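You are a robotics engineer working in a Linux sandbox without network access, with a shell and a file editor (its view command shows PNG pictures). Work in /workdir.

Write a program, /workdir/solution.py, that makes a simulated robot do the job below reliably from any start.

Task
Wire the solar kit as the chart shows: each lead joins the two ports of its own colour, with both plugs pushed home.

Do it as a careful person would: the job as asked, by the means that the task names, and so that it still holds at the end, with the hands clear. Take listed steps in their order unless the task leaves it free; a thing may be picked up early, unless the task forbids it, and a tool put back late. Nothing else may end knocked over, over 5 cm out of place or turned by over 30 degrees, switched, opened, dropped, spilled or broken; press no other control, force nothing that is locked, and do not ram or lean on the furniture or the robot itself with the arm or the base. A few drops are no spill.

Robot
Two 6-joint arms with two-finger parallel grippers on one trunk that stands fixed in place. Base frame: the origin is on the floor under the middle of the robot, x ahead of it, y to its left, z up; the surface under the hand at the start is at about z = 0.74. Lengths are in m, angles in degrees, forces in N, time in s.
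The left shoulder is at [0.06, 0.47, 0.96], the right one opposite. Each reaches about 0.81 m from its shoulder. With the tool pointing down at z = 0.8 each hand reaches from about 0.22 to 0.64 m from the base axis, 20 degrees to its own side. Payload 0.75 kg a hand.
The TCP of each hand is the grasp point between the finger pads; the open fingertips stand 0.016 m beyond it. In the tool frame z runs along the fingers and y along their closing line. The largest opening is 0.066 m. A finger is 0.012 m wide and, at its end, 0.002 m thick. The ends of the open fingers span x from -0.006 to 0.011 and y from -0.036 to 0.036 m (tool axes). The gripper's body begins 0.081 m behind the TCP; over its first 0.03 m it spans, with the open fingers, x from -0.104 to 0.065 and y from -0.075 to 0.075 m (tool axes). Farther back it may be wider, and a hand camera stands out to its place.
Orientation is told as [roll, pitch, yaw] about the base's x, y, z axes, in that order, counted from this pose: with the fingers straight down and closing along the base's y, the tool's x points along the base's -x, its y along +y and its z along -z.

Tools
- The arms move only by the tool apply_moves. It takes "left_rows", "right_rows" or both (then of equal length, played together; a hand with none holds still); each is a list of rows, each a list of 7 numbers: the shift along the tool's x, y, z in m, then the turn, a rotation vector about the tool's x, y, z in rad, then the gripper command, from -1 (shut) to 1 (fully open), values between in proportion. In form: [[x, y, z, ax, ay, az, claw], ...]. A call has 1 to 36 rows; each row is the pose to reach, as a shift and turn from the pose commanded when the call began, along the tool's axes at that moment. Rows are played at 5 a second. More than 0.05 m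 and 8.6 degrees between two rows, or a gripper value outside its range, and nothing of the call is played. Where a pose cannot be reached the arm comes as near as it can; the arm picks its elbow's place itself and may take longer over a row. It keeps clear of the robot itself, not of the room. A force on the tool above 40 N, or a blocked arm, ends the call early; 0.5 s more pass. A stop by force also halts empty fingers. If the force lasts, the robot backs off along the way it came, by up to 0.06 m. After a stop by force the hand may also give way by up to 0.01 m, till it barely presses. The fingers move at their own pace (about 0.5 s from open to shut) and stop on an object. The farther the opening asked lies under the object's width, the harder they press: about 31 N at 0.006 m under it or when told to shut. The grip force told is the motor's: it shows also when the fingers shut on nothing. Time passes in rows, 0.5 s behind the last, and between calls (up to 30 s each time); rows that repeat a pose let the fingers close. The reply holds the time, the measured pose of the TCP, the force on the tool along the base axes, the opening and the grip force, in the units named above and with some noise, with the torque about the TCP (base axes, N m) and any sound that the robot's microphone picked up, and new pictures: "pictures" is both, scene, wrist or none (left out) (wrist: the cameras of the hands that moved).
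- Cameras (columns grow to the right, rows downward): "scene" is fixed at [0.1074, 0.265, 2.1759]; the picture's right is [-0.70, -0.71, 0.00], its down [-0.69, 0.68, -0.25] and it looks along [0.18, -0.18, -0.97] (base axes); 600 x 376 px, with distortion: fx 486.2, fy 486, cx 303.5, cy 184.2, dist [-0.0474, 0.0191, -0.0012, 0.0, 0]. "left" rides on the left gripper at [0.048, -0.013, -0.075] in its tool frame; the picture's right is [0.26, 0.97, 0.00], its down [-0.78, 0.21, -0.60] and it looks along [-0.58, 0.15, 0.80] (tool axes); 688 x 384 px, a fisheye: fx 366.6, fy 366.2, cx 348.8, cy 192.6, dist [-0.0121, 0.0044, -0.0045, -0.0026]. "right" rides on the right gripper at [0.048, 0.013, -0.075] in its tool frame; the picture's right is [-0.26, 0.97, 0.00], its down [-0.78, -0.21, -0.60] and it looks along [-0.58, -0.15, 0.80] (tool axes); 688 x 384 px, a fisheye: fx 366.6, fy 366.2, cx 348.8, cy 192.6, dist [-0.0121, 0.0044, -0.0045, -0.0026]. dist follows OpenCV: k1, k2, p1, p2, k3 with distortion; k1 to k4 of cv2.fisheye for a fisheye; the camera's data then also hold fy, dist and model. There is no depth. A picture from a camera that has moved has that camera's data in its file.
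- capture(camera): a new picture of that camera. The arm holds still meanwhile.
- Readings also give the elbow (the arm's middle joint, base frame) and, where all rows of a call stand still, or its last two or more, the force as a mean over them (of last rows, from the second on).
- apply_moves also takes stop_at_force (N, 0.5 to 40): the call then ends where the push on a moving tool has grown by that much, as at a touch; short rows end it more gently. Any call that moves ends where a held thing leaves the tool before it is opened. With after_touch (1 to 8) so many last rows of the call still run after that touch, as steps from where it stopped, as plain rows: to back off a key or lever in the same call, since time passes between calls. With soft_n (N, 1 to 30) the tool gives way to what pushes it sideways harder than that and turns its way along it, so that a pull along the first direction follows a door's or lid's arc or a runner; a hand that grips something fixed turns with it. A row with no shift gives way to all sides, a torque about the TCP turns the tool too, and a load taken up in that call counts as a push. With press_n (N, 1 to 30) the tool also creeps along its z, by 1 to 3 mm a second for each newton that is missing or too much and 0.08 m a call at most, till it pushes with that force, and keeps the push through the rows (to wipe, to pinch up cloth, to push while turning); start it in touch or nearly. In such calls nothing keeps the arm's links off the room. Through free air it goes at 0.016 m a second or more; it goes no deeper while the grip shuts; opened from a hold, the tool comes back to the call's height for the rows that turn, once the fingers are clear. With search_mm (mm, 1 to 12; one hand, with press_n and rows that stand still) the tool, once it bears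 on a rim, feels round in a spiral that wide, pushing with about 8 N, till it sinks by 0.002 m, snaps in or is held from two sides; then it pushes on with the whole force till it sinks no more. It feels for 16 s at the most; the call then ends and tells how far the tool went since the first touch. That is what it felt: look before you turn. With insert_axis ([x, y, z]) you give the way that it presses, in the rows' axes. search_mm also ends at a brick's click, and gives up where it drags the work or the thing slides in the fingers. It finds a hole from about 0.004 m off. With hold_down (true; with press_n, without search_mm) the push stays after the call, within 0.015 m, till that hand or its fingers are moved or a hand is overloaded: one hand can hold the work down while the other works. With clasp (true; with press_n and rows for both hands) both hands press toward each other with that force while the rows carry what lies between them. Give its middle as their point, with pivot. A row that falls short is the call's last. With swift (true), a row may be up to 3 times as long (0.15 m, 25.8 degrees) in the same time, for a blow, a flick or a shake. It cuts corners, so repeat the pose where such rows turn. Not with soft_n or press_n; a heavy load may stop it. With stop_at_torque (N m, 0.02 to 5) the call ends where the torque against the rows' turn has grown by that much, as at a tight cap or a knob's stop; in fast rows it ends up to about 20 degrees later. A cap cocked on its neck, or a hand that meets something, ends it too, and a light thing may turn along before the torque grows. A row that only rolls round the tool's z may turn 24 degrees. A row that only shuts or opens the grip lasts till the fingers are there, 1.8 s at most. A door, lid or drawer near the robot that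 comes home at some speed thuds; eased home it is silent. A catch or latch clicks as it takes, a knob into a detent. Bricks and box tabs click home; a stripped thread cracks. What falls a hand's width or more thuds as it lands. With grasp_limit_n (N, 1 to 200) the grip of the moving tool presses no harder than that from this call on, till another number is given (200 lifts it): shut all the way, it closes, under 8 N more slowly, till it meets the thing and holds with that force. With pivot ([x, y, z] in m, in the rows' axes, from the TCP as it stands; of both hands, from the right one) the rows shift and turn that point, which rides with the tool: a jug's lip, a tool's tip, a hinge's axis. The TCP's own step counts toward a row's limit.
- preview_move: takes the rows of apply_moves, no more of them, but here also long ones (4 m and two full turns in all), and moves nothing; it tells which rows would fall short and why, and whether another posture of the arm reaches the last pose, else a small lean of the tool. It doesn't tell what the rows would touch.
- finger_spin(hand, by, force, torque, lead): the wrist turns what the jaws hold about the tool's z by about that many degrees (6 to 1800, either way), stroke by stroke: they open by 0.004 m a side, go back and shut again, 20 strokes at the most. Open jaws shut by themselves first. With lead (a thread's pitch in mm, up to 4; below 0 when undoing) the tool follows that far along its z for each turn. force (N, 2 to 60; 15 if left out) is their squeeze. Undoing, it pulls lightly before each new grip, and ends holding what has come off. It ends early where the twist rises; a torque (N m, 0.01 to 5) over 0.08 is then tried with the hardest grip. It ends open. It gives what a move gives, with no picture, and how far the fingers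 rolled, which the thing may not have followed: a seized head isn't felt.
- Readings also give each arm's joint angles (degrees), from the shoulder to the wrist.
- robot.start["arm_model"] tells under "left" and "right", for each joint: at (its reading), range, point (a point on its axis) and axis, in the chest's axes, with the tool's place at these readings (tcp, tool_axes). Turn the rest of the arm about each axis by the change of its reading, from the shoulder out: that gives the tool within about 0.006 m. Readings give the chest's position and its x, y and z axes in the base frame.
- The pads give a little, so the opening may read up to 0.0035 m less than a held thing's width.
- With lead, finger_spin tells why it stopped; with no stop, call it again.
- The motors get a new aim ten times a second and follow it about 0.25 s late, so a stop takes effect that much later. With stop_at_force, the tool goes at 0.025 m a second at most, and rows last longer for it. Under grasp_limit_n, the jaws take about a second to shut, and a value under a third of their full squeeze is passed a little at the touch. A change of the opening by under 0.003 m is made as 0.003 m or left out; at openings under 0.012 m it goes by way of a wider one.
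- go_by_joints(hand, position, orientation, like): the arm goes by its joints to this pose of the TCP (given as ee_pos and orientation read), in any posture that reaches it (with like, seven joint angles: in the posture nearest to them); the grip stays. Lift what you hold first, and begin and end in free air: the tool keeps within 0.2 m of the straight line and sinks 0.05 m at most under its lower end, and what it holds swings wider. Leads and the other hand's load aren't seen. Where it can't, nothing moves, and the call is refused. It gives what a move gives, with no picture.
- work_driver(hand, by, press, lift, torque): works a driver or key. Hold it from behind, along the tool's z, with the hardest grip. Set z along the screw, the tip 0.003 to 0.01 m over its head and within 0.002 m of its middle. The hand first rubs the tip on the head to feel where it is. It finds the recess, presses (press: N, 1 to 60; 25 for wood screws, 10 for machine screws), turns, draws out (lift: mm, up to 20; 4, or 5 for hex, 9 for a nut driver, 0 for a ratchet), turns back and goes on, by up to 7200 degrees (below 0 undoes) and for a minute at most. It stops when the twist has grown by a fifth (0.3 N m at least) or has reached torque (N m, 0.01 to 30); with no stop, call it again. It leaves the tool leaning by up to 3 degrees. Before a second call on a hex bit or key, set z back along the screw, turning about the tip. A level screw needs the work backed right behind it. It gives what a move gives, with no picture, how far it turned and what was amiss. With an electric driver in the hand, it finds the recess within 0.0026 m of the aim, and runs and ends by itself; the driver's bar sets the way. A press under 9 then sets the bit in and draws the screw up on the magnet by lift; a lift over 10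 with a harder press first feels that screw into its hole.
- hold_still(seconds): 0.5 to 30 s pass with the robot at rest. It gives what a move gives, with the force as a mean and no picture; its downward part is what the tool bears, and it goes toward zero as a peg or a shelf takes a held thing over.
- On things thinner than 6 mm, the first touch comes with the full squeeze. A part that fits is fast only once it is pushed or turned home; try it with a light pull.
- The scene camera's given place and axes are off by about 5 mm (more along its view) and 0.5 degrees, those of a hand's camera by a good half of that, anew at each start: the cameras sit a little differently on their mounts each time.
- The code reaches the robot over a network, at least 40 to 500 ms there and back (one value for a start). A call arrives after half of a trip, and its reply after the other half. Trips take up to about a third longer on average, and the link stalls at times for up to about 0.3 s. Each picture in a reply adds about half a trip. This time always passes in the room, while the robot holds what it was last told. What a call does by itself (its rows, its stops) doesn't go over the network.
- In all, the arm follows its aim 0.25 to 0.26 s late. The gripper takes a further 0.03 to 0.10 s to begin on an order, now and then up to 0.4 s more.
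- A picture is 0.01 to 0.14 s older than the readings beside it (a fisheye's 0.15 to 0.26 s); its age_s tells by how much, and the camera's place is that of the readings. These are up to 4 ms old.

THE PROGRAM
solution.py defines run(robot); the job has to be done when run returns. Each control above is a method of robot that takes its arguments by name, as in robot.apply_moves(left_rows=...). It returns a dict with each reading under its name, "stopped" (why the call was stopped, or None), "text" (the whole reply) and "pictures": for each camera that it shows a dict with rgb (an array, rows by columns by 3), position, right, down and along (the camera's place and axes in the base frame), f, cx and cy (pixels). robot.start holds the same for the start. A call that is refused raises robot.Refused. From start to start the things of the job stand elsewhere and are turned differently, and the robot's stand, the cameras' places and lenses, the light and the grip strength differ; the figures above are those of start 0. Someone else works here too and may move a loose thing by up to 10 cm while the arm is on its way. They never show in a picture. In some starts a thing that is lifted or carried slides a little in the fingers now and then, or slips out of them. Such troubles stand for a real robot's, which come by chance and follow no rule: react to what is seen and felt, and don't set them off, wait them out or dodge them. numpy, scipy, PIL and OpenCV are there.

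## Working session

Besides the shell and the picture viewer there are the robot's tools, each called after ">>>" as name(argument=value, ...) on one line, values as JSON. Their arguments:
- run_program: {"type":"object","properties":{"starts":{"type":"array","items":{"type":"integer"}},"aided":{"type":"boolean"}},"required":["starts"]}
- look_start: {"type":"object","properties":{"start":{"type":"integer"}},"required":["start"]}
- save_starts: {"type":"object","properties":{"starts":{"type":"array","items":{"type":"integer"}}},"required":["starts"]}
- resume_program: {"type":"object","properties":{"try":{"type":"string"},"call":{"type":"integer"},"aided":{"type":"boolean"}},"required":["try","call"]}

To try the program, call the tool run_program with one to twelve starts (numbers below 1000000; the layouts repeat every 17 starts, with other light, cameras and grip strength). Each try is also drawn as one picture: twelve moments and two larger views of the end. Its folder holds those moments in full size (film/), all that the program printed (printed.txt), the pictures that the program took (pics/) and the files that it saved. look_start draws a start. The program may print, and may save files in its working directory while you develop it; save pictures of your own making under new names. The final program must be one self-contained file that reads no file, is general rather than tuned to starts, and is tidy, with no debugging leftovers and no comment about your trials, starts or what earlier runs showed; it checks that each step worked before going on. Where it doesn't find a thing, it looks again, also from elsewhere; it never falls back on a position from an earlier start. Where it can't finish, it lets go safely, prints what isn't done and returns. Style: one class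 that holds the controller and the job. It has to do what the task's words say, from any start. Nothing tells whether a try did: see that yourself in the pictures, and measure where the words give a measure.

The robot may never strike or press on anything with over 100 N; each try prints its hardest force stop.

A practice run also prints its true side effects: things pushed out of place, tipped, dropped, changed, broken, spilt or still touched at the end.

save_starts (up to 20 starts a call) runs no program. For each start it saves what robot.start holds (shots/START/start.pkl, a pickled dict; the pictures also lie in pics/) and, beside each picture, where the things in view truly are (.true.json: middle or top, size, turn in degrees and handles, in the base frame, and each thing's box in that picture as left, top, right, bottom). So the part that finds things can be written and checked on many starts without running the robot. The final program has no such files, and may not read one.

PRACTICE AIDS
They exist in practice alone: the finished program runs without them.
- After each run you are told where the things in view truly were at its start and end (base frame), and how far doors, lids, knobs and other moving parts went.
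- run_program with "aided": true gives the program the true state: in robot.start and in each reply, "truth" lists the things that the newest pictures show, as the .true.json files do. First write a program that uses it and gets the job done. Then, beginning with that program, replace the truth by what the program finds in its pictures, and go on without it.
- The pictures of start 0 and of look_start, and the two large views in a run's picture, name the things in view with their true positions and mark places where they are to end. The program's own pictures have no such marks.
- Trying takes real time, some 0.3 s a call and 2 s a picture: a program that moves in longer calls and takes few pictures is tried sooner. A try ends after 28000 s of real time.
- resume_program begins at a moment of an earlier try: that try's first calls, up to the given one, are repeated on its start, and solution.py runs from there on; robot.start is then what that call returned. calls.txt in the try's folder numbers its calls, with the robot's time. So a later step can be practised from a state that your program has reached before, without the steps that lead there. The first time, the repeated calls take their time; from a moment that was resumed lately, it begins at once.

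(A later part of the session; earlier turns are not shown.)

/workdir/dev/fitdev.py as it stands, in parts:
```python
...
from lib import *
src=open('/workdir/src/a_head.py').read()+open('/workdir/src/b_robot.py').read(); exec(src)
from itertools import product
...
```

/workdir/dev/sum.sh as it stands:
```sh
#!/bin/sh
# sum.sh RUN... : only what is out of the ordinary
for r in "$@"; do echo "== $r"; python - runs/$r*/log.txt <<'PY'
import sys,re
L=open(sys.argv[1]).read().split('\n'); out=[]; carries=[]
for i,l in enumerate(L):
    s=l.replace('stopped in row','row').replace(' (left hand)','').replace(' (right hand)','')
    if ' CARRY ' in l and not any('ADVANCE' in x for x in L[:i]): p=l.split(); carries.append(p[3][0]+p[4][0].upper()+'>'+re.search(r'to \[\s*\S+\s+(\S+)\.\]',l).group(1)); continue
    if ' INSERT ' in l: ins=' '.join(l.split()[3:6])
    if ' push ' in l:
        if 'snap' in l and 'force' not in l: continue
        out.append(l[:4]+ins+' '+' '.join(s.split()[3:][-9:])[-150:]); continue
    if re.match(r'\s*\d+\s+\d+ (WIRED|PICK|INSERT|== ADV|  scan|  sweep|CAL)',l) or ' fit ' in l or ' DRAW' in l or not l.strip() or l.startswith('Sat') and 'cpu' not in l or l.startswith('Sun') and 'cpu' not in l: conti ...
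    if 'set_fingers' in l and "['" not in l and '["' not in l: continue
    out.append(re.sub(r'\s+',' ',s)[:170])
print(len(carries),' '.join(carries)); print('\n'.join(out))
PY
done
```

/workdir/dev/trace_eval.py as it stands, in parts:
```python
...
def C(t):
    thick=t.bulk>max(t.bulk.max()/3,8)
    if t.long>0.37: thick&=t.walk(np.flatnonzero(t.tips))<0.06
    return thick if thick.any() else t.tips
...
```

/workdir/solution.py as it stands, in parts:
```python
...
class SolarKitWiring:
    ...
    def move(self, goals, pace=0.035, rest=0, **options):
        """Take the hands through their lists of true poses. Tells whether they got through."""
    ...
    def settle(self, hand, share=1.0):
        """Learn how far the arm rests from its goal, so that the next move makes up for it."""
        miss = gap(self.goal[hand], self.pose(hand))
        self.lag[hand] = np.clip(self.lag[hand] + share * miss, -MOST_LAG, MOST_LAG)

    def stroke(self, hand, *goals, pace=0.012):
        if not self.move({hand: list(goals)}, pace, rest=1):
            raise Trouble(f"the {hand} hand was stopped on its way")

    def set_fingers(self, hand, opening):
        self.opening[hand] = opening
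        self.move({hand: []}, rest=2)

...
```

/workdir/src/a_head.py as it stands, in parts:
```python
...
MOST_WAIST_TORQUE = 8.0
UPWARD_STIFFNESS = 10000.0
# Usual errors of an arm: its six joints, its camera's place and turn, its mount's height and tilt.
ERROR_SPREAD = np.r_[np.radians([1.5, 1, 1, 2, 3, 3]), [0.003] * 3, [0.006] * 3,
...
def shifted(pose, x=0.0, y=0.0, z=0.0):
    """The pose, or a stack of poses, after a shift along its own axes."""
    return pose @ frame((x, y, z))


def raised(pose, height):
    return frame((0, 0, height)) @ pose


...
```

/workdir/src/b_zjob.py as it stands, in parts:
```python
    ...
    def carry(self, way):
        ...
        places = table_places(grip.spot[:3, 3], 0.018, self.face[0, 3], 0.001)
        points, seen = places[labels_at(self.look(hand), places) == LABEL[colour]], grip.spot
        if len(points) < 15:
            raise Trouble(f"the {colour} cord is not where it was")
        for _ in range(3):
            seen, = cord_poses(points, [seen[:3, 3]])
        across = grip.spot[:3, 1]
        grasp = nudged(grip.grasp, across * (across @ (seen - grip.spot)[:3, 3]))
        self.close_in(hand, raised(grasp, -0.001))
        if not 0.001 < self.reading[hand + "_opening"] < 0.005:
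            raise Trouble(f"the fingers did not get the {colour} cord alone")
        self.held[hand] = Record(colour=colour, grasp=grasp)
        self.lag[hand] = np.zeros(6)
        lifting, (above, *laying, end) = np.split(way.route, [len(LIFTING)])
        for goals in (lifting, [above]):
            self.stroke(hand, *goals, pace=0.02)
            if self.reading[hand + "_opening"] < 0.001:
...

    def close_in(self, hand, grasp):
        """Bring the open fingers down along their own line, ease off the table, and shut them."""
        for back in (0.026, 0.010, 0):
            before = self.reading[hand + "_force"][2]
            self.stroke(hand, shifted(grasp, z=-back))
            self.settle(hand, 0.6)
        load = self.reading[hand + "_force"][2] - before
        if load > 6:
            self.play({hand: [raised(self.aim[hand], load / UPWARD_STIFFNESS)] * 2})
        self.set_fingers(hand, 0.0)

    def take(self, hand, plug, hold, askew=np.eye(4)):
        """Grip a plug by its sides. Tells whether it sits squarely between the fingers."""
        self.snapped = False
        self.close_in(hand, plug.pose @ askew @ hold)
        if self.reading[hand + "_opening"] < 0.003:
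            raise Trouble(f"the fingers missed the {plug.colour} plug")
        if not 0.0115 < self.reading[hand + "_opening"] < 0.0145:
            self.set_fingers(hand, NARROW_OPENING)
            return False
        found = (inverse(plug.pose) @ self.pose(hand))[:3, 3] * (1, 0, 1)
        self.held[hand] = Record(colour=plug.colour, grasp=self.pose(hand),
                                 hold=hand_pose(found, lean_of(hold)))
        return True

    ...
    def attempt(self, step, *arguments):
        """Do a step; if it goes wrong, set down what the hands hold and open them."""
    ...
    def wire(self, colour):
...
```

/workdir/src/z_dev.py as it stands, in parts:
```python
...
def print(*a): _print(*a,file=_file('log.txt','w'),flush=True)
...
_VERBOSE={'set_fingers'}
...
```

>>> run_program(starts=[120,121,122,123,124,126,127,129,130,131,133,147], aided=true)

```text
start 120: the program ran to its end; ended at 1557 s after 837 calls; force stops 0; side effects: none; picture: runs/030_start120/film.png
truly, at the start (base frame, m): yellow lead middle [0.327, 0.25, 0.743]; yellow plug middle [0.455, 0.249, 0.747], turned -104.0 degrees; yellow plug middle [0.44, 0.19, 0.747], turned -104.0 degrees; red lead middle [0.322, -0.189, 0.743]; red plug middle [0.412, -0.097, 0.747], turned -57.0 degrees; red plug middle [0.444, -0.147, 0.747], turned -57.0 degrees; white lead middle [0.362, 0.045, 0.746]; white plug middle [0.486, 0.022, 0.747], turned -113.0 degrees; white plug middle [0.463, -0.033, 0.747], turned -113.0 degrees; orange lead middle [0.294, -0.375, 0.743]; orange plug middle [0.421, -0.37, 0.747], turned -98.0 degrees; orange plug middle [0.411, -0.429, 0.747], turned -102.0 degrees; green lead middle [0.341, 0.4, 0.743]; green plug middle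 [0.469, 0.413, 0.747], turned -97.0 degrees; green plug middle [0.461, 0.354, 0.747], turned -97.0 degrees; blue lead middle [0.267, -0.282, 0.744]
truly, at the end (base frame, m): yellow lead middle [0.416, 0.245, 0.766]; yellow plug middle [0.52, 0.385, 0.782], turned -90.0 degrees; yellow plug middle [0.52, 0.108, 0.782], turned -89.0 degrees; red lead middle [0.405, 0.176, 0.761]; red plug middle [0.52, 0.277, 0.782], turned -89.0 degrees; red plug middle [0.52, 0.072, 0.782], turned -89.0 degrees; white lead middle [0.4, 0.114, 0.761]; white plug middle [0.52, 0.185, 0.782], turned -89.0 degrees; white plug middle [0.52, 0.036, 0.782], turned -90.0 degrees; orange lead middle [0.403, -0.087, 0.757]; orange plug middle [0.52, 0.0, 0.782], turned -90.0 degrees; orange plug middle [0.52, -0.175, 0.782], turned -90.0 degrees; green lead middle [0.408, -0.138, 0.76]; green plug middle [0.52, -0.036, 0.782], turned -89.0 degrees; green plug middle [0.52, -0.255, 0.782], turned -90.0 degrees; blue lead middle [0.453, -0.204, 0.769]
wired 14 t 1556 steps 14

start 121: the program ran to its end; ended at 1439 s after 909 calls; force stops 3, the hardest at 40 N; side effects: none; picture: runs/030_start121/film.png
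truly, at the start (base frame, m): yellow lead middle [0.34, 0.295, 0.744]; yellow plug middle [0.463, 0.278, 0.747], turned -108.0 degrees; yellow plug middle [0.449, 0.222, 0.747], turned -112.0 degrees; red lead middle [0.306, -0.159, 0.744]; red plug middle [0.429, -0.122, 0.747], turned -86.0 degrees; red plug middle [0.433, -0.182, 0.747], turned -86.0 degrees; white lead middle [0.348, -0.022, 0.743]; white plug middle [0.447, 0.049, 0.747], turned -67.0 degrees; white plug middle [0.461, 0.037, 0.747], turned -54.0 degrees; orange lead middle [0.305, -0.33, 0.743]; orange plug middle [0.431, -0.355, 0.747], turned -115.0 degrees; orange plug middle [0.406, -0.41, 0.747], turned -115.0 degrees; green lead middle [0.367, 0.384, 0.744]; green plug middle [0.492, 0.423, 0.747], turned -87.0 degrees; green plug middle [0.493, 0.363, 0.747], turned -89.0 degrees; blue lead middle [0.345, -0.208, 0.743]
truly, at the end (base frame, m): yellow lead middle [0.417, 0.246, 0.763]; yellow plug middle [0.52, 0.385, 0.782], turned -90.0 degrees; red lead middle [0.405, 0.174, 0.76]; red plug middle [0.52, 0.277, 0.782], turned -89.0 degrees; white lead middle [0.4, 0.112, 0.76]; white plug middle [0.52, 0.185, 0.782], turned -89.0 degrees; orange lead middle [0.401, -0.087, 0.759]; orange plug middle [0.52, -0.175, 0.782], turned -90.0 degrees; green lead middle [0.406, -0.147, 0.759]; green plug middle [0.519, -0.036, 0.781], turned -88.0 degrees; green plug middle [0.52, -0.255, 0.782], turned -90.0 degrees; blue lead middle [0.414, -0.204, 0.761]; blue plug middle [0.52, -0.072, 0.782], turned -90.0 degrees; blue plug middle [0.52, -0.337, 0.782], turned -90.0 degrees; purple lead middle [0.424, -0.259, 0.764]; purple plug middle [0.52, -0.108, 0.782], turned -91.0 degrees
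wired 14 t 1439 steps 14

start 122: the program ran to its end; ended at 1606 s after 848 calls; force stops 1, the hardest at 40 N; side effects: none; picture: runs/030_start122/film.png
truly, at the start (base frame, m): yellow lead middle [0.313, 0.209, 0.744]; yellow plug middle [0.406, 0.295, 0.747], turned -60.0 degrees; yellow plug middle [0.437, 0.245, 0.747], turned -65.0 degrees; red lead middle [0.364, -0.097, 0.744]; red plug middle [0.485, -0.072, 0.747], turned -94.0 degrees; red plug middle [0.492, -0.128, 0.747], turned -91.0 degrees; white lead middle [0.351, -0.022, 0.744]; white plug middle [0.461, 0.046, 0.747], turned -71.0 degrees; white plug middle [0.479, -0.011, 0.747], turned -72.0 degrees; orange lead middle [0.345, -0.381, 0.744]; orange plug middle [0.474, -0.388, 0.747], turned -107.0 degrees; orange plug middle [0.455, -0.445, 0.747], turned -107.0 degrees; green lead middle [0.31, 0.336, 0.743]; green plug middle [0.417, 0.407, 0.747], turned -70.0 degrees; green plug middle [0.438, 0.351, 0.747], turned -70.0 degrees; blue lead middle [0.351, -0.31, 0.744]
truly, at the end (base frame, m): yellow lead middle [0.417, 0.246, 0.767]; yellow plug middle [0.519, 0.108, 0.783], turned 90.0 degrees; yellow plug middle [0.52, 0.385, 0.782], turned 90.0 degrees; red lead middle [0.405, 0.175, 0.761]; red plug middle [0.519, 0.277, 0.782], turned -89.0 degrees; red plug middle [0.52, 0.072, 0.782], turned -90.0 degrees; white lead middle [0.399, 0.112, 0.76]; white plug middle [0.52, 0.185, 0.782], turned -90.0 degrees; white plug middle [0.52, 0.036, 0.782], turned -89.0 degrees; orange lead middle [0.402, -0.089, 0.759]; orange plug middle [0.519, 0.0, 0.782], turned -90.0 degrees; orange plug middle [0.52, -0.175, 0.782], turned -90.0 degrees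; green lead middle [0.406, -0.145, 0.759]; green plug middle [0.519, -0.036, 0.781], turned -88.0 degrees; green plug middle [0.52, -0.255, 0.782], turned -90.0 degrees; blue lead middle [0.414, -0.204, 0.761]
wired 14 t 1605 steps 14

start 123: the program ran to its end; ended at 1327 s after 884 calls; force stops 0; side effects: none; picture: runs/030_start123/film.png
truly, at the start (base frame, m): yellow lead middle [0.309, 0.317, 0.743]; yellow plug middle [0.431, 0.279, 0.747], turned -121.0 degrees; yellow plug middle [0.4, 0.226, 0.747], turned -117.0 degrees; red lead middle [0.306, -0.133, 0.743]; red plug middle [0.433, -0.111, 0.747], turned -93.0 degrees; red plug middle [0.429, -0.171, 0.747], turned -93.0 degrees; white lead middle [0.364, -0.045, 0.743]; white plug middle [0.487, -0.007, 0.747], turned -86.0 degrees; white plug middle [0.491, -0.067, 0.747], turned -86.0 degrees; orange lead middle [0.309, -0.296, 0.744]; orange plug middle [0.421, -0.357, 0.747], turned -128.0 degrees; orange plug middle [0.389, -0.393, 0.747], turned -129.0 degrees; green lead middle [0.324, 0.32, 0.745]; green plug middle [0.422, 0.402, 0.747], turned -63.0 degrees; green plug middle [0.453, 0.344, 0.747], turned -68.0 degrees; blue lead middle [0.344, -0.264, 0.743]
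truly, at the end (base frame, m): yellow lead middle [0.417, 0.246, 0.763]; yellow plug middle [0.52, 0.385, 0.782], turned -90.0 degrees; yellow plug middle [0.519, 0.108, 0.782], turned -89.0 degrees; red lead middle [0.405, 0.175, 0.76]; red plug middle [0.52, 0.277, 0.782], turned -90.0 degrees; red plug middle [0.52, 0.072, 0.782], turned -89.0 degrees; white lead middle [0.4, 0.111, 0.759]; white plug middle [0.52, 0.185, 0.782], turned -89.0 degrees; white plug middle [0.52, 0.036, 0.782], turned -89.0 degrees; orange lead middle [0.402, -0.088, 0.758]; orange plug middle [0.52, 0.0, 0.782], turned -90.0 degrees; orange plug middle [0.52, -0.175, 0.782], turned -90.0 degrees; green lead middle [0.406, -0.145, 0.76]; green plug middle [0.519, -0.036, 0.782], turned -89.0 degrees; green plug middle [0.52, -0.255, 0.782], turned -90.0 degrees; blue lead middle [0.414, -0.204, 0.761]
wired 14 t 1327 steps 14

start 124: the program ran to its end; ended at 1494 s after 896 calls; force stops 0; side effects: none; picture: runs/030_start124/film.png
truly, at the start (base frame, m): yellow lead middle [0.297, 0.27, 0.744]; yellow plug middle [0.425, 0.283, 0.747], turned -97.0 degrees; yellow plug middle [0.416, 0.224, 0.747], turned -98.0 degrees; red lead middle [0.284, -0.059, 0.744]; red plug middle [0.421, -0.082, 0.747], turned -106.0 degrees; red plug middle [0.38, -0.124, 0.747], turned -108.0 degrees; white lead middle [0.339, -0.029, 0.743]; white plug middle [0.452, 0.028, 0.747], turned -75.0 degrees; white plug middle [0.466, -0.016, 0.747], turned -73.0 degrees; orange lead middle [0.313, -0.403, 0.743]; orange plug middle [0.429, -0.347, 0.747], turned -78.0 degrees; orange plug middle [0.442, -0.406, 0.747], turned -78.0 degrees; green lead middle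 [0.316, 0.352, 0.743]; green plug middle [0.414, 0.435, 0.747], turned -63.0 degrees; green plug middle [0.441, 0.381, 0.747], turned -63.0 degrees; blue lead middle [0.326, -0.294, 0.743]
truly, at the end (base frame, m): yellow lead middle [0.417, 0.246, 0.762]; yellow plug middle [0.519, 0.385, 0.782], turned -89.0 degrees; yellow plug middle [0.519, 0.108, 0.782], turned -89.0 degrees; red lead middle [0.405, 0.175, 0.76]; red plug middle [0.52, 0.277, 0.782], turned -89.0 degrees; red plug middle [0.52, 0.072, 0.782], turned -89.0 degrees; white lead middle [0.399, 0.108, 0.759]; white plug middle [0.519, 0.185, 0.782], turned -89.0 degrees; white plug middle [0.52, 0.036, 0.782], turned -90.0 degrees; orange lead middle [0.402, -0.089, 0.759]; orange plug middle [0.52, 0.0, 0.782], turned -89.0 degrees; orange plug middle [0.52, -0.175, 0.782], turned -90.0 degrees; green lead middle [0.407, -0.147, 0.76]; green plug middle [0.519, -0.036, 0.781], turned -89.0 degrees; green plug middle [0.52, -0.255, 0.782], turned -90.0 degrees; blue lead middle [0.414, -0.204, 0.762]
wired 14 t 1494 steps 14

start 126: the program ran to its end; ended at 1288 s after 874 calls; force stops 2, the hardest at 40 N; side effects: none; picture: runs/030_start126/film.png
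truly, at the start (base frame, m): yellow lead middle [0.291, 0.2, 0.744]; yellow plug middle [0.414, 0.254, 0.747], turned -71.0 degrees; yellow plug middle [0.411, 0.19, 0.747], turned -77.0 degrees; red lead middle [0.334, -0.183, 0.743]; red plug middle [0.437, -0.107, 0.747], turned -67.0 degrees; red plug middle [0.46, -0.162, 0.747], turned -67.0 degrees; white lead middle [0.288, -0.028, 0.743]; white plug middle [0.403, 0.03, 0.747], turned -77.0 degrees; white plug middle [0.417, -0.029, 0.747], turned -77.0 degrees; orange lead middle [0.338, -0.347, 0.744]; orange plug middle [0.471, -0.386, 0.747], turned -118.0 degrees; orange plug middle [0.422, -0.431, 0.747], turned -117.0 degrees; green lead middle [0.343, 0.261, 0.743]; green plug middle [0.431, 0.355, 0.747], turned -56.0 degrees; green plug middle [0.464, 0.305, 0.747], turned -56.0 degrees; blue lead middle [0.338, -0.295, 0.744]
truly, at the end (base frame, m): yellow lead middle [0.417, 0.247, 0.762]; yellow plug middle [0.52, 0.385, 0.782], turned -90.0 degrees; yellow plug middle [0.52, 0.108, 0.782], turned -90.0 degrees; red lead middle [0.405, 0.175, 0.76]; red plug middle [0.52, 0.277, 0.781], turned -90.0 degrees; red plug middle [0.52, 0.072, 0.782], turned -90.0 degrees; white lead middle [0.4, 0.111, 0.759]; white plug middle [0.52, 0.184, 0.782], turned -89.0 degrees; white plug middle [0.52, 0.036, 0.782], turned -90.0 degrees; orange lead middle [0.402, -0.088, 0.759]; orange plug middle [0.52, 0.001, 0.782], turned -91.0 degrees; orange plug middle [0.52, -0.175, 0.782], turned -91.0 degrees; green lead middle [0.406, -0.145, 0.76]; green plug middle [0.52, -0.036, 0.782], turned -90.0 degrees; green plug middle [0.52, -0.255, 0.782], turned -90.0 degrees; blue lead middle [0.414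, -0.204, 0.76]
wired 14 t 1288 steps 14

start 127: the program ran to its end; ended at 1452 s after 858 calls; force stops 0; side effects: none; picture: runs/030_start127/film.png
truly, at the start (base frame, m): yellow lead middle [0.333, 0.213, 0.743]; yellow plug middle [0.436, 0.289, 0.747], turned -67.0 degrees; yellow plug middle [0.459, 0.233, 0.747], turned -67.0 degrees; red lead middle [0.286, -0.118, 0.743]; red plug middle [0.412, -0.09, 0.747], turned -91.0 degrees; red plug middle [0.411, -0.15, 0.747], turned -91.0 degrees; white lead middle [0.292, 0.011, 0.743]; white plug middle [0.418, 0.008, 0.747], turned -107.0 degrees; white plug middle [0.408, -0.052, 0.747], turned -107.0 degrees; orange lead middle [0.366, -0.492, 0.743]; orange plug middle [0.46, -0.404, 0.747], turned -60.0 degrees; orange plug middle [0.489, -0.456, 0.747], turned -60.0 degrees; green lead middle [0.305, 0.367, 0.743]; green plug middle [0.417, 0.431, 0.747], turned -74.0 degrees; green plug middle [0.433, 0.373, 0.747], turned -74.0 degrees; blue lead middle [0.361, -0.19, 0.743]
truly, at the end (base frame, m): yellow lead middle [0.416, 0.247, 0.763]; yellow plug middle [0.52, 0.385, 0.782], turned -90.0 degrees; yellow plug middle [0.519, 0.108, 0.782], turned -90.0 degrees; red lead middle [0.405, 0.175, 0.76]; red plug middle [0.52, 0.277, 0.782], turned -90.0 degrees; red plug middle [0.52, 0.072, 0.782], turned -90.0 degrees; white lead middle [0.4, 0.112, 0.76]; white plug middle [0.52, 0.185, 0.782], turned -90.0 degrees; white plug middle [0.52, 0.036, 0.782], turned -90.0 degrees; orange lead middle [0.403, -0.082, 0.757]; orange plug middle [0.52, 0.0, 0.781], turned -90.0 degrees; orange plug middle [0.52, -0.175, 0.782], turned -90.0 degrees; green lead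 middle [0.407, -0.149, 0.759]; green plug middle [0.519, -0.037, 0.782], turned -88.0 degrees; green plug middle [0.52, -0.255, 0.782], turned -90.0 degrees; blue lead middle [0.415, -0.21, 0.761]
wired 14 t 1451 steps 14

start 129: the program ran to its end; ended at 1539 s after 945 calls; force stops 3, the hardest at 40 N; side effects: none; picture: runs/030_start129/film.png
truly, at the start (base frame, m): yellow lead middle [0.289, 0.188, 0.744]; yellow plug middle [0.397, 0.256, 0.747], turned -70.0 degrees; yellow plug middle [0.417, 0.2, 0.747], turned -74.0 degrees; red lead middle [0.358, -0.099, 0.743]; red plug middle [0.484, -0.122, 0.747], turned -113.0 degrees; red plug middle [0.46, -0.177, 0.747], turned -113.0 degrees; white lead middle [0.289, -0.008, 0.743]; white plug middle [0.407, 0.043, 0.747], turned -80.0 degrees; white plug middle [0.417, -0.016, 0.747], turned -80.0 degrees; orange lead middle [0.346, -0.422, 0.743]; orange plug middle [0.453, -0.352, 0.747], turned -71.0 degrees; orange plug middle [0.473, -0.409, 0.747], turned -71.0 degrees; green lead middle [0.274, 0.286, 0.743]; green plug middle [0.362, 0.379, 0.747], turned -57.0 degrees; green plug middle [0.395, 0.329, 0.747], turned -57.0 degrees; blue lead middle [0.334, -0.319, 0.743]
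truly, at the end (base frame, m): yellow lead middle [0.417, 0.246, 0.763]; yellow plug middle [0.52, 0.385, 0.782], turned -90.0 degrees; yellow plug middle [0.52, 0.108, 0.782], turned -89.0 degrees; red lead middle [0.405, 0.175, 0.76]; red plug middle [0.52, 0.277, 0.782], turned -90.0 degrees; red plug middle [0.52, 0.072, 0.782], turned -90.0 degrees; white lead middle [0.4, 0.11, 0.759]; white plug middle [0.52, 0.185, 0.782], turned -89.0 degrees; white plug middle [0.52, 0.036, 0.782], turned -90.0 degrees; orange lead middle [0.402, -0.088, 0.758]; orange plug middle [0.52, 0.001, 0.782], turned -91.0 degrees; orange plug middle [0.52, -0.175, 0.781], turned -90.0 degrees; green lead middle [0.431, -0.144, 0.765]; green plug middle [0.52, -0.255, 0.782], turned -90.0 degrees; green plug middle [0.52, -0.036, 0.782], turned -89.0 degrees; blue lead middle [0.415, -0.201, 0.759]
wired 14 t 1539 steps 17

start 130: the program ran to its end; ended at 1586 s after 1053 calls; force stops 2, the hardest at 40 N; side effects: none; picture: runs/030_start130/film.png
truly, at the start (base frame, m): yellow lead middle [0.337, 0.234, 0.745]; yellow plug middle [0.46, 0.27, 0.747], turned -84.0 degrees; yellow plug middle [0.463, 0.21, 0.747], turned -87.0 degrees; red lead middle [0.347, -0.085, 0.744]; red plug middle [0.47, -0.122, 0.747], turned -121.0 degrees; red plug middle [0.439, -0.174, 0.747], turned -117.0 degrees; white lead middle [0.316, -0.081, 0.745]; white plug middle [0.422, -0.007, 0.747], turned -72.0 degrees; white plug middle [0.444, -0.066, 0.747], turned -68.0 degrees; orange lead middle [0.35, -0.403, 0.744]; orange plug middle [0.477, -0.398, 0.747], turned -101.0 degrees; orange plug middle [0.467, -0.457, 0.747], turned -103.0 degrees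; green lead middle [0.303, 0.295, 0.745]; green plug middle [0.404, 0.374, 0.747], turned -64.0 degrees; green plug middle [0.43, 0.32, 0.747], turned -68.0 degrees; blue lead middle [0.335, -0.327, 0.744]
truly, at the end (base frame, m): yellow lead middle [0.417, 0.247, 0.763]; yellow plug middle [0.52, 0.385, 0.782], turned -90.0 degrees; yellow plug middle [0.52, 0.108, 0.782], turned -90.0 degrees; red lead middle [0.405, 0.176, 0.76]; red plug middle [0.52, 0.277, 0.782], turned -90.0 degrees; red plug middle [0.52, 0.072, 0.782], turned -90.0 degrees; white lead middle [0.4, 0.112, 0.759]; white plug middle [0.52, 0.185, 0.782], turned -90.0 degrees; white plug middle [0.52, 0.036, 0.782], turned -89.0 degrees; orange lead middle [0.402, -0.089, 0.759]; orange plug middle [0.52, -0.001, 0.782], turned -88.0 degrees; orange plug middle [0.52, -0.175, 0.782], turned -90.0 degrees; green lead middle [0.406, -0.147, 0.76]; green plug middle [0.519, -0.037, 0.782], turned -88.0 degrees; green plug middle [0.52, -0.255, 0.782], turned -90.0 degrees; blue lead middle [0.414, -0.203, 0.761]
wired 14 t 1586 steps 14

start 131: the program ran to its end; ended at 1334 s after 872 calls; force stops 1, the hardest at 52 N; side effects: none; picture: runs/030_start131/film.png
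truly, at the start (base frame, m): yellow lead middle [0.346, 0.273, 0.743]; yellow plug middle [0.471, 0.289, 0.747], turned -92.0 degrees; yellow plug middle [0.469, 0.23, 0.747], turned -97.0 degrees; red lead middle [0.316, -0.057, 0.745]; red plug middle [0.436, -0.096, 0.747], turned -121.0 degrees; red plug middle [0.411, -0.147, 0.747], turned -122.0 degrees; white lead middle [0.306, 0.008, 0.743]; white plug middle [0.431, 0.041, 0.747], turned -86.0 degrees; white plug middle [0.431, -0.015, 0.747], turned -90.0 degrees; orange lead middle [0.27, -0.374, 0.743]; orange plug middle [0.389, -0.325, 0.747], turned -81.0 degrees; orange plug middle [0.398, -0.385, 0.747], turned -81.0 degrees; green lead middle [0.35, 0.388, 0.743]; green plug middle [0.478, 0.398, 0.747], turned -99.0 degrees; green plug middle [0.469, 0.339, 0.747], turned -99.0 degrees; blue lead middle [0.346, -0.213, 0.743]
truly, at the end (base frame, m): yellow lead middle [0.417, 0.245, 0.763]; yellow plug middle [0.52, 0.385, 0.782], turned -90.0 degrees; yellow plug middle [0.52, 0.108, 0.782], turned -89.0 degrees; red lead middle [0.405, 0.175, 0.76]; red plug middle [0.52, 0.277, 0.782], turned -90.0 degrees; red plug middle [0.52, 0.072, 0.782], turned -89.0 degrees; white lead middle [0.4, 0.111, 0.759]; white plug middle [0.52, 0.185, 0.782], turned -89.0 degrees; white plug middle [0.52, 0.036, 0.782], turned -89.0 degrees; orange lead middle [0.402, -0.09, 0.76]; orange plug middle [0.52, 0.0, 0.782], turned -90.0 degrees; orange plug middle [0.52, -0.175, 0.782], turned -90.0 degrees; green lead middle [0.406, -0.146, 0.76]; green plug middle [0.52, -0.036, 0.782], turned -89.0 degrees; green plug middle [0.52, -0.255, 0.782], turned -90.0 degrees; blue lead middle [0.414, -0.204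, 0.761]
wired 14 t 1334 steps 14

start 133: the program ran to its end; ended at 1289 s after 860 calls; force stops 1, the hardest at 40 N; side effects: none; picture: runs/030_start133/film.png
truly, at the start (base frame, m): yellow lead middle [0.328, 0.305, 0.744]; yellow plug middle [0.455, 0.305, 0.747], turned -109.0 degrees; yellow plug middle [0.443, 0.24, 0.747], turned -105.0 degrees; red lead middle [0.35, -0.115, 0.743]; red plug middle [0.475, -0.086, 0.747], turned -91.0 degrees; red plug middle [0.474, -0.146, 0.747], turned -91.0 degrees; white lead middle [0.338, 0.008, 0.743]; white plug middle [0.463, 0.038, 0.747], turned -90.0 degrees; white plug middle [0.463, -0.022, 0.747], turned -90.0 degrees; orange lead middle [0.349, -0.406, 0.743]; orange plug middle [0.476, -0.39, 0.747], turned -96.0 degrees; orange plug middle [0.47, -0.449, 0.747], turned -96.0 degrees; green lead middle [0.348, 0.328, 0.745]; green plug middle [0.443, 0.416, 0.747], turned -64.0 degrees; green plug middle [0.47, 0.364, 0.747], turned -61.0 degrees; blue lead middle [0.279, -0.213, 0.743]
truly, at the end (base frame, m): yellow lead middle [0.417, 0.246, 0.762]; yellow plug middle [0.52, 0.385, 0.782], turned -90.0 degrees; yellow plug middle [0.52, 0.108, 0.782], turned -90.0 degrees; red lead middle [0.405, 0.175, 0.76]; red plug middle [0.52, 0.277, 0.782], turned -90.0 degrees; red plug middle [0.52, 0.072, 0.782], turned -89.0 degrees; white lead middle [0.399, 0.111, 0.759]; white plug middle [0.52, 0.185, 0.782], turned -89.0 degrees; white plug middle [0.519, 0.036, 0.782], turned -89.0 degrees; orange lead middle [0.402, -0.086, 0.76]; orange plug middle [0.52, 0.0, 0.782], turned -91.0 degrees; orange plug middle [0.52, -0.175, 0.782], turned -90.0 degrees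; green lead middle [0.406, -0.147, 0.76]; green plug middle [0.52, -0.036, 0.782], turned -89.0 degrees; green plug middle [0.52, -0.255, 0.782], turned -90.0 degrees; blue lead middle [0.414, -0.204, 0.761]
wired 14 t 1289 steps 14

start 147: the program ran to its end; ended at 1386 s after 932 calls; force stops 2, the hardest at 40 N; side effects: none; picture: runs/030_start147/film.png
truly, at the start (base frame, m): yellow lead middle [0.337, 0.234, 0.745]; yellow plug middle [0.46, 0.27, 0.747], turned -84.0 degrees; yellow plug middle [0.463, 0.21, 0.747], turned -87.0 degrees; red lead middle [0.347, -0.085, 0.744]; red plug middle [0.47, -0.122, 0.747], turned -121.0 degrees; red plug middle [0.439, -0.174, 0.747], turned -117.0 degrees; white lead middle [0.316, -0.081, 0.745]; white plug middle [0.422, -0.007, 0.747], turned -72.0 degrees; white plug middle [0.444, -0.066, 0.747], turned -68.0 degrees; orange lead middle [0.35, -0.403, 0.744]; orange plug middle [0.477, -0.398, 0.747], turned -101.0 degrees; orange plug middle [0.467, -0.457, 0.747], turned -103.0 degrees; green lead middle [0.303, 0.295, 0.745]; green plug middle [0.404, 0.374, 0.747], turned -64.0 degrees; green plug middle [0.43, 0.32, 0.747], turned -68.0 degrees; blue lead middle [0.335, -0.327, 0.744]
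truly, at the end (base frame, m): yellow lead middle [0.417, 0.247, 0.763]; yellow plug middle [0.52, 0.385, 0.782], turned -90.0 degrees; yellow plug middle [0.52, 0.108, 0.782], turned -89.0 degrees; red lead middle [0.405, 0.176, 0.76]; red plug middle [0.52, 0.277, 0.782], turned -90.0 degrees; red plug middle [0.52, 0.072, 0.782], turned -90.0 degrees; white lead middle [0.4, 0.113, 0.759]; white plug middle [0.52, 0.185, 0.782], turned -90.0 degrees; white plug middle [0.52, 0.036, 0.782], turned -90.0 degrees; orange lead middle [0.402, -0.081, 0.759]; orange plug middle [0.52, 0.0, 0.782], turned -90.0 degrees; orange plug middle [0.52, -0.175, 0.782], turned -90.0 degrees; green lead middle [0.407, -0.146, 0.76]; green plug middle [0.52, -0.036, 0.782], turned -91.0 degrees; green plug middle [0.52, -0.255, 0.782], turned -90.0 degrees; blue lead middle [0.414, -0.205, 0.761]
wired 14 t 1385 steps 14
```

```bash
cd /workdir; grep -h FIRMED runs/030_*/log.txt | awk '{split($7,a,"/"); split($11,b,"/"); print a[1],"->",b[1]}' | sort | uniq -c; for r in 120 121 122 123 124 126 127 129 130 131 133 147; do dev/sum.sh 030_start$r | grep -v "FIRMED\|All leads\| cpu " | awk '!/F0\+0/ || /\) F7|force/' | cut -c1-210; done
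```

```text
      1 x518 -> x520
      8 x519 -> x519
     31 x519 -> x520
      3 x520 -> x519
     77 x520 -> x520
     48 x? -> x?
== 030_start120
9 rP>-489 rP>-489 lW>121 lG>6 lY>371 lR>248 rO>-121 rB>-363 rG>-249
the fingers did not get the purple cord alone
== 030_start121
12 rP>-495 lW>116 lG>-0 rO>-1 rB>-365 lG>477 lY>483 lR>245 rO>-133 lG>-0 lY>357 rG>-253
 97 172 close_in l P[277. 376. 757.] miss[ 0. -0.4 -1.7] F[ 2. -0. 5.] op 16.8 ['row 2: force 40 N ']
the left hand was stopped on its way
174 303 close_in l P[276. 385. 757.] miss[ 3.7 -1.7 -1.6] F[-0. -1. 4.] op 15.1 ['row 2: force 40 N ']
the left hand was stopped on its way
730 right purple -415 F26-7:-5.0(-0.3,-0.7)[5]['heard: snap', 'row 2: force 40 N '] F0+0:-5.0(-0.2,-0.6)[13]
== 030_start122
9 rP>-491 lW>126 lG>476 lY>363 lR>244 rO>-133 rB>-372 lG>-4 rG>-252
716 right purple -418 F7-1:0.2(0.5,-0.1)[27]t90/0 F12-2:0.2(0.8,-0.5)[3]t90/0['row 3: force 40 N '] F0+0:0.0(0.7,-0.5)[11]t90/0
== 030_start123
10 rP>-488 lW>131 rO>5 rB>-360 lR>492 rO>-128 lG>-2 rG>-247 lY>373 lR>250
== 030_start124
11 rP>-491 lW>122 lR>5 rO>-127 rB>-371 lY>489 lR>242 lG>6 lG>-2 lY>370 rG>-238
the fingers did not get the green cord alone
== 030_start126
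10 rP>-491 lY>481 lW>128 lG>-4 lR>249 lY>361 rO>-121 rB>-367 rG>-244 rG>-247
277 465 carry r P[240. -6. 793.] miss[ 82.7 7.9 282.4] F[-3. -5. 0.] op 0.0 ['row 3: the held thing left the tool']
the right hand was stopped on its way
454 right green -36 F20-3:-1.4(-0.7,-1.2)[33]t90/0 F23-5:-3.3(-0.8,-1.7)[40]t90/0['heard: snap'] F0+0:-3.2(-0.4,-1.0)[2]t90/0['row 2: force 40 N ']
755 right purple -412 F7-1:-0.1(-0.1,-0.3)[19] F12-2:-0.2(-0.2,-0.5)[26] F16-3:-0.1(-0.3,-0.1)[10]['row 3: force 40 N '] F0+0:-0.2(-0.3,-0.2)[10]
== 030_start127
10 lY>484 lR>250 lR>251 rB>-359 rO>-119 rP>-487 lW>130 lG>-2 rG>-247 lY>361
 71 126 close_in l P[220. -91. 761.] miss[-4.3 -3.2 -3.6] F[-6. 12. 4.] op 15.8 ['left hand out of reach, approached as far as the arm can: row 1 (row 1: the arm would me
the left hand was stopped on its way
== 030_start129
10 lR>478 rO>-128 rB>-368 rP>-490 rP>-490 lW>127 lG>-4 rG>-245 lY>359 lR>250
125 233 close_in r P[267. 142. 781.] miss[-4.2 3.2 -3.8] F[ -5. -10. 5.] op 16.3 ['right hand out of reach, approached as far as the arm can: row 3 (row 3: the arm would 
the right hand was stopped on its way
394 left white 181 F20-3:-5.4(-0.2,1.9)[34]t80/4 F23-3:-10.4(-0.1,1.6)[38]t80/4 F26-4:-10.0(-0.1,1.7)[3]t81/3['row 3: force 40 N '] F0+0:-10.0(-0.2,1.6)[9]t81/3
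397 710 STARTED white
398 710 AGAIN white
447 784 REARRANGE green True
461 799 CARRY right green at [ 236. -244.] -6 len 242 to [ 239. -241.] worth 6.8/10.7
724 right purple -111 F20-5:-0.1(-2.0,-1.5)[39] F23-4:-0.0(-2.2,-1.4)[32] F26-6:0.1(-0.8,-1.3)[8]['row 2: force 40 N '] F0+0:0.0(-0.5,-1.4)[5]
727 1228 STARTED purple
728 1228 AGAIN purple
766 right purple -416 F20-8:-2.4(-0.1,0.3)[6]['heard: snap', 'row 3: force 40 N '] F0+0:-2.2(-0.1,0.5)[8]
== 030_start130
16 lG>476 lY>358 lP>247 lP>240 rW>118 rO>-131 rB>-364 lR>-6 rR>-253 lP>3 rP>-493 rR>-7 lR>241 lR>241 lG>3 rG>-251
101 163 carry l P[217. 205. 804.] miss[ 77. -29.1 267.5] F[ 4. -2. 0.] op 0.0 ['row 4: the held thing left the tool']
the left hand was stopped on its way
the fingers did not get the red cord alone
530 right orange -3 16.8(0.4,-0.3) 13.2(1.3,0.6) 9.9(0.1,1.0) 7.1(0.9,-0.9) F7-0:5.9(0.3,-0.2)[29]t89/0 F12-1:5.5(0.1,-0.2)[37]t89/0 F0+0:5.8(0.6,-0.3)[9]t89/0
954 right purple -414 F12-2:-0.5(-0.5,-0.1)[26]t90/0 F16-3:-0.8(-0.7,-0.1)[27]t90/0 F20-4:-0.2(-0.5,-0.0)[5]t90/0['row 3: force 40 N '] F0+0:-0.4(-0.3,-0.2)[5]t90/0
969 right purple -414 F16-3:-0.1(-0.6,-0.2)[18]t90/0 F20-4:-0.2(-0.8,-0.2)[25]t90/0 F23-5:0.5(-0.4,-0.2)[4]t90/0['row 2: force 40 N '] F0+0:0.4(-0.3,-0.2)[8]t91/0
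== 030_start131
9 rP>-488 lW>130 lY>490 lR>245 rO>-129 rB>-360 lG>3 rG>-249 lY>371
237 402 set_fingers l P[256. 408. 757.] miss[ 2.3 0.4 -2.2] F[-1. -1. -1.] op 2.9 ['row 1: force 52 N ']
== 030_start133
10 lR>484 rO>-118 rP>-486 lW>134 rB>-356 lW>132 lG>7 lR>250 rG>-247 lY>369
130 223 set_fingers l P[257. 20. 757.] miss[ 0.6 1.8 -3.3] F[ 4. -4. -1.] op 5.7 ['row 1: force 40 N ']
the fingers did not get the white cord alone
== 030_start147
11 lG>478 lY>359 lP>248 lR>247 rW>-1 rO>-131 rB>-369 rP>-490 rW>119 lG>-4 rG>-252
122 192 carry l P[214. 209. 785.] miss[ 78.8 -30.5 286.5] F[-0. 0. -1.] op 0.0 ['row 3: the held thing left the tool']
the left hand was stopped on its way
682 left yellow 107 F16-2:0.4(0.3,0.0)[25]t89/0 F20-3:-1.8(0.8,-0.1)[39]t90/0['heard: snap'] F0+0:-1.7(0.6,-0.3)[3]t90/0['row 2: force 40 N ']
854 right purple -412 F16-3:-0.6(-0.9,-0.2)[21]t90/0 F20-4:-0.6(-0.9,-0.2)[23]t90/0 F23-5:0.0(-0.6,-0.3)[5]t90/0['row 2: force 40 N '] F0+0:-0.2(-0.5,-0.4)[9]t90/0
```

```bash
cd /workdir && cat > dev/touch.py <<'EOF'
import pickle,glob,re,sys,numpy as np
np.set_printoptions(suppress=True,precision=1,linewidth=200)
rows=[]
for f in sorted(sum([glob.glob('runs/%s/log.pkl'%a) for a in sys.argv[1:]],[])):
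    L=pickle.load(open(f,'rb')); C={c[2]['n']:c for c in L['calls']}
    for v in L['views']:
        if v['caller'] not in('carry','pick'): continue
        n,h=v['n'],v['hand']; seq=[]
        for k in range(n+1,n+6):
            if k not in C or C[k][0]!='apply_moves' or h+'_rows' not in C[k][1]: break
            r=C[k][2]; seq.append((r[h+'_force'][2],r[h+'_ee_pos'][2]*1000,r['stopped'],r[h+'_opening']*1000,C[k][1][h+'_rows'][-1][6],np.array(r[h+'_force'])))
            if C[k][1][h+'_rows'][-1][6]==-1 or r['stopped']: break
        if len(seq)<3: continue
        load=seq[2][0]-seq[1][0]; last=seq[-1]
        rows.append((v['caller']=='carry',load,last[0]-seq[1][0],seq[1][0]-seq[0][0],any(s[2] for s in seq),last[3],np.linalg.norm(seq[2][5]-seq[1][5])))
        if any(s[2] for s in seq) or load>22 or last[0]-seq[1][0]>22 or (v['caller']=='carry' and not 1<last[3]<5):
            print(f[5:17],n,v['caller'],h[0],(v['tool'][:2,3]*1000).round(),'Fz',np.array([s[0] for s in seq]),'z',np.array([s[1] for s in seq]),'op',last[3],[s[2][-25:] for s in seq if s[2]])
rows=np.array(rows,float)
for c in (1,0):
    r=rows[(rows[:,0]==c)&(rows[:,4]==0)]; print('carry' if c else 'pick',len(r))
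    for i,name in((1,'load'),(2,'after close'),(3,'free stroke'),(6,'norm')): print('  ',name,np.percentile(r[:,i],[1,10,25,50,75,90,99]))
EOF
python dev/touch.py '028_*' '030_*' '025_*'
```

```text
025_start58/ 122 carry r [ 265. -331.] Fz [5.4 4.9 3.3] z [779.4 761.8 755.6] op 15.0 ['e is now the measured one']
025_start59/ 177 carry r [253.  40.] Fz [ 5.6  6.5  6.4 -8.2 -8.7] z [ 769.6  758.3  754.9  868.8 1048.1] op 66.0 []
025_start61/ 233 carry l [243. 144.] Fz [ 4.5  4.5 10.7 11.2 11.7] z [777.7 762.8 757.4 757.4 757.7] op 0.0 []
025_start67/ 401 carry l [254. 484.] Fz [ 5.   5.3  9.8 10.8] z [780.7 767.6 760.1 760.3] op 0.0 []
025_start67/ 453 carry r [260.  21.] Fz [4.2 3.8 4.9 4.5] z [775.9 760.8 752.6 752.1] op 0.0 []
028_start108 176 carry r [236.  67.] Fz [4.3 4.8 9.5 6.9] z [774.  766.3 758.4 759.5] op 0.0 []
028_start114 281 carry r [253.  23.] Fz [-5.7 -4.1 -0.9 -2.3] z [779.8 766.8 762.1 761.8] op 0.0 []
030_start120 37 carry r [241.  81.] Fz [4.  4.4 5.4 6.7] z [780.6 761.1 755.7 756.9] op 0.0 []
030_start121 94 carry l [281. 373.] Fz [5.  5.4 4.8] z [780.1 763.9 755.6] op 16.8 ['e is now the measured one']
030_start121 171 carry l [281. 382.] Fz [4.5 5.4 3.8] z [778.3 763.  755.5] op 15.100000000000001 ['e is now the measured one']
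030_start124 239 carry l [256. 313.] Fz [ 5.7  3.8 11.7  8.8 11.1] z [782.2 766.7 759.2 759.2 759.5] op 0.0 []
030_start127 68 carry l [238. -66.] Fz [ 4.8  5.3  4.2 -7.7 -8.9] z [ 764.9  752.5  749.6  865.4 1044.6] op 66.0 []
030_start127 146 carry r [ 297. -528.] Fz [ 5.8  5.2 28.4 16.8 19.9] z [778.9 763.4 756.6 756.7 756.6] op 2.4 []
030_start129 124 carry r [262. 126.] Fz [ 5.1 -6.2 -7.9] z [ 776.8  871.4 1044.5] op 65.8 []
030_start130 377 carry l [252. -10.] Fz [-7.1 -5.3 -4.1 -1.6] z [775.7 763.1 754.9 755.5] op 0.0 []
030_start131 232 carry l [265. 419.] Fz [ 5.4  5.5 33.5 17.6 -1.2] z [777.9 762.1 754.7 754.8 755. ] op 2.9 ['e is now the measured one']
030_start133 125 carry l [260.  49.] Fz [ 4.8  5.4 14.1 10.1 -0.6] z [779.3 766.2 759.1 758.9 759.8] op 5.7 ['e is now the measured one']
030_start133 205 carry l [275. 290.] Fz [ 4.2  4.9 31.3 27.6 22. ] z [777.9 762.5 758.1 758.  758.2] op 3.2 []
carry 264
   load [-1.6  0.2  1.4  4.5  9.6 15.6 21.8]
   after close [-2.5 -0.5  0.7  3.1  5.7  8.9 13.9]
   free stroke [-2.  -1.  -0.4  0.1  0.7  1.2  2. ]
   norm [ 0.6  1.5  2.7  6.8 11.9 16.9 23.4]
pick 337
   load [-1.7 -0.8 -0.3  0.4  1.2  3.1  7.6]
   after close [-3.7 -1.9 -1.3 -0.2  0.9  2.   3.7]
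   free stroke [-2.1 -0.8 -0.4  0.2  0.8  1.3  2.2]
   norm [ 0.2  0.7  1.   1.6  2.5  4.6 10.4]
```

```bash
cd /workdir && cp -r src dev/src_030 && python - <<'EOF'
p='src/b_zjob.py'; s=open(p).read()
old=s[s.index("    def close_in(self, hand, grasp):"):s.index("    def take(self, hand, plug")]
new='''    def close_in(self, hand, grasp):
        """Bring the open fingers down along their own line, at most to a touch, and shut them."""
        for back in (0.026, 0.009):
            self.stroke(hand, shifted(grasp, z=-back))
            self.settle(hand, 0.6)
        if self.move({hand: [grasp]}, pace=0.001, rest=1, stop_at_force=TOUCH):
            self.settle(hand, 0.6)
        self.set_fingers(hand, 0.0)

'''
s=s.replace(old,new).replace("self.close_in(hand, raised(grasp, -0.001))","self.close_in(hand, raised(grasp, -0.0025))")
open(p,'w').write(s)
p='src/a_head.py'; s=open(p).read()
s=s.replace("UPWARD_STIFFNESS = 10000.0\n","TOUCH = 8.0\n")
open(p,'w').write(s)
EOF
cat > src/zz_exp.py <<'EOF'
_VERBOSE.add('close_in')
def experiment(w):
    w.attempt(w.survey_kit); w.attempt(w.sort_leads); w.wire('orange')
EOF
./build.sh src/z_dev.py src/zz_exp.py; cat build.sh; python -c "import ast;ast.parse(open('/workdir/solution.py').read())"
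```

```text
1676 solution.py
#!/bin/sh
# usage: build.sh [extra files]   (no argument: the clean program)
cd /workdir && cat src/[ab]_*.py "$@" > solution.py && python -m py_compile solution.py && wc -l solution.py
```

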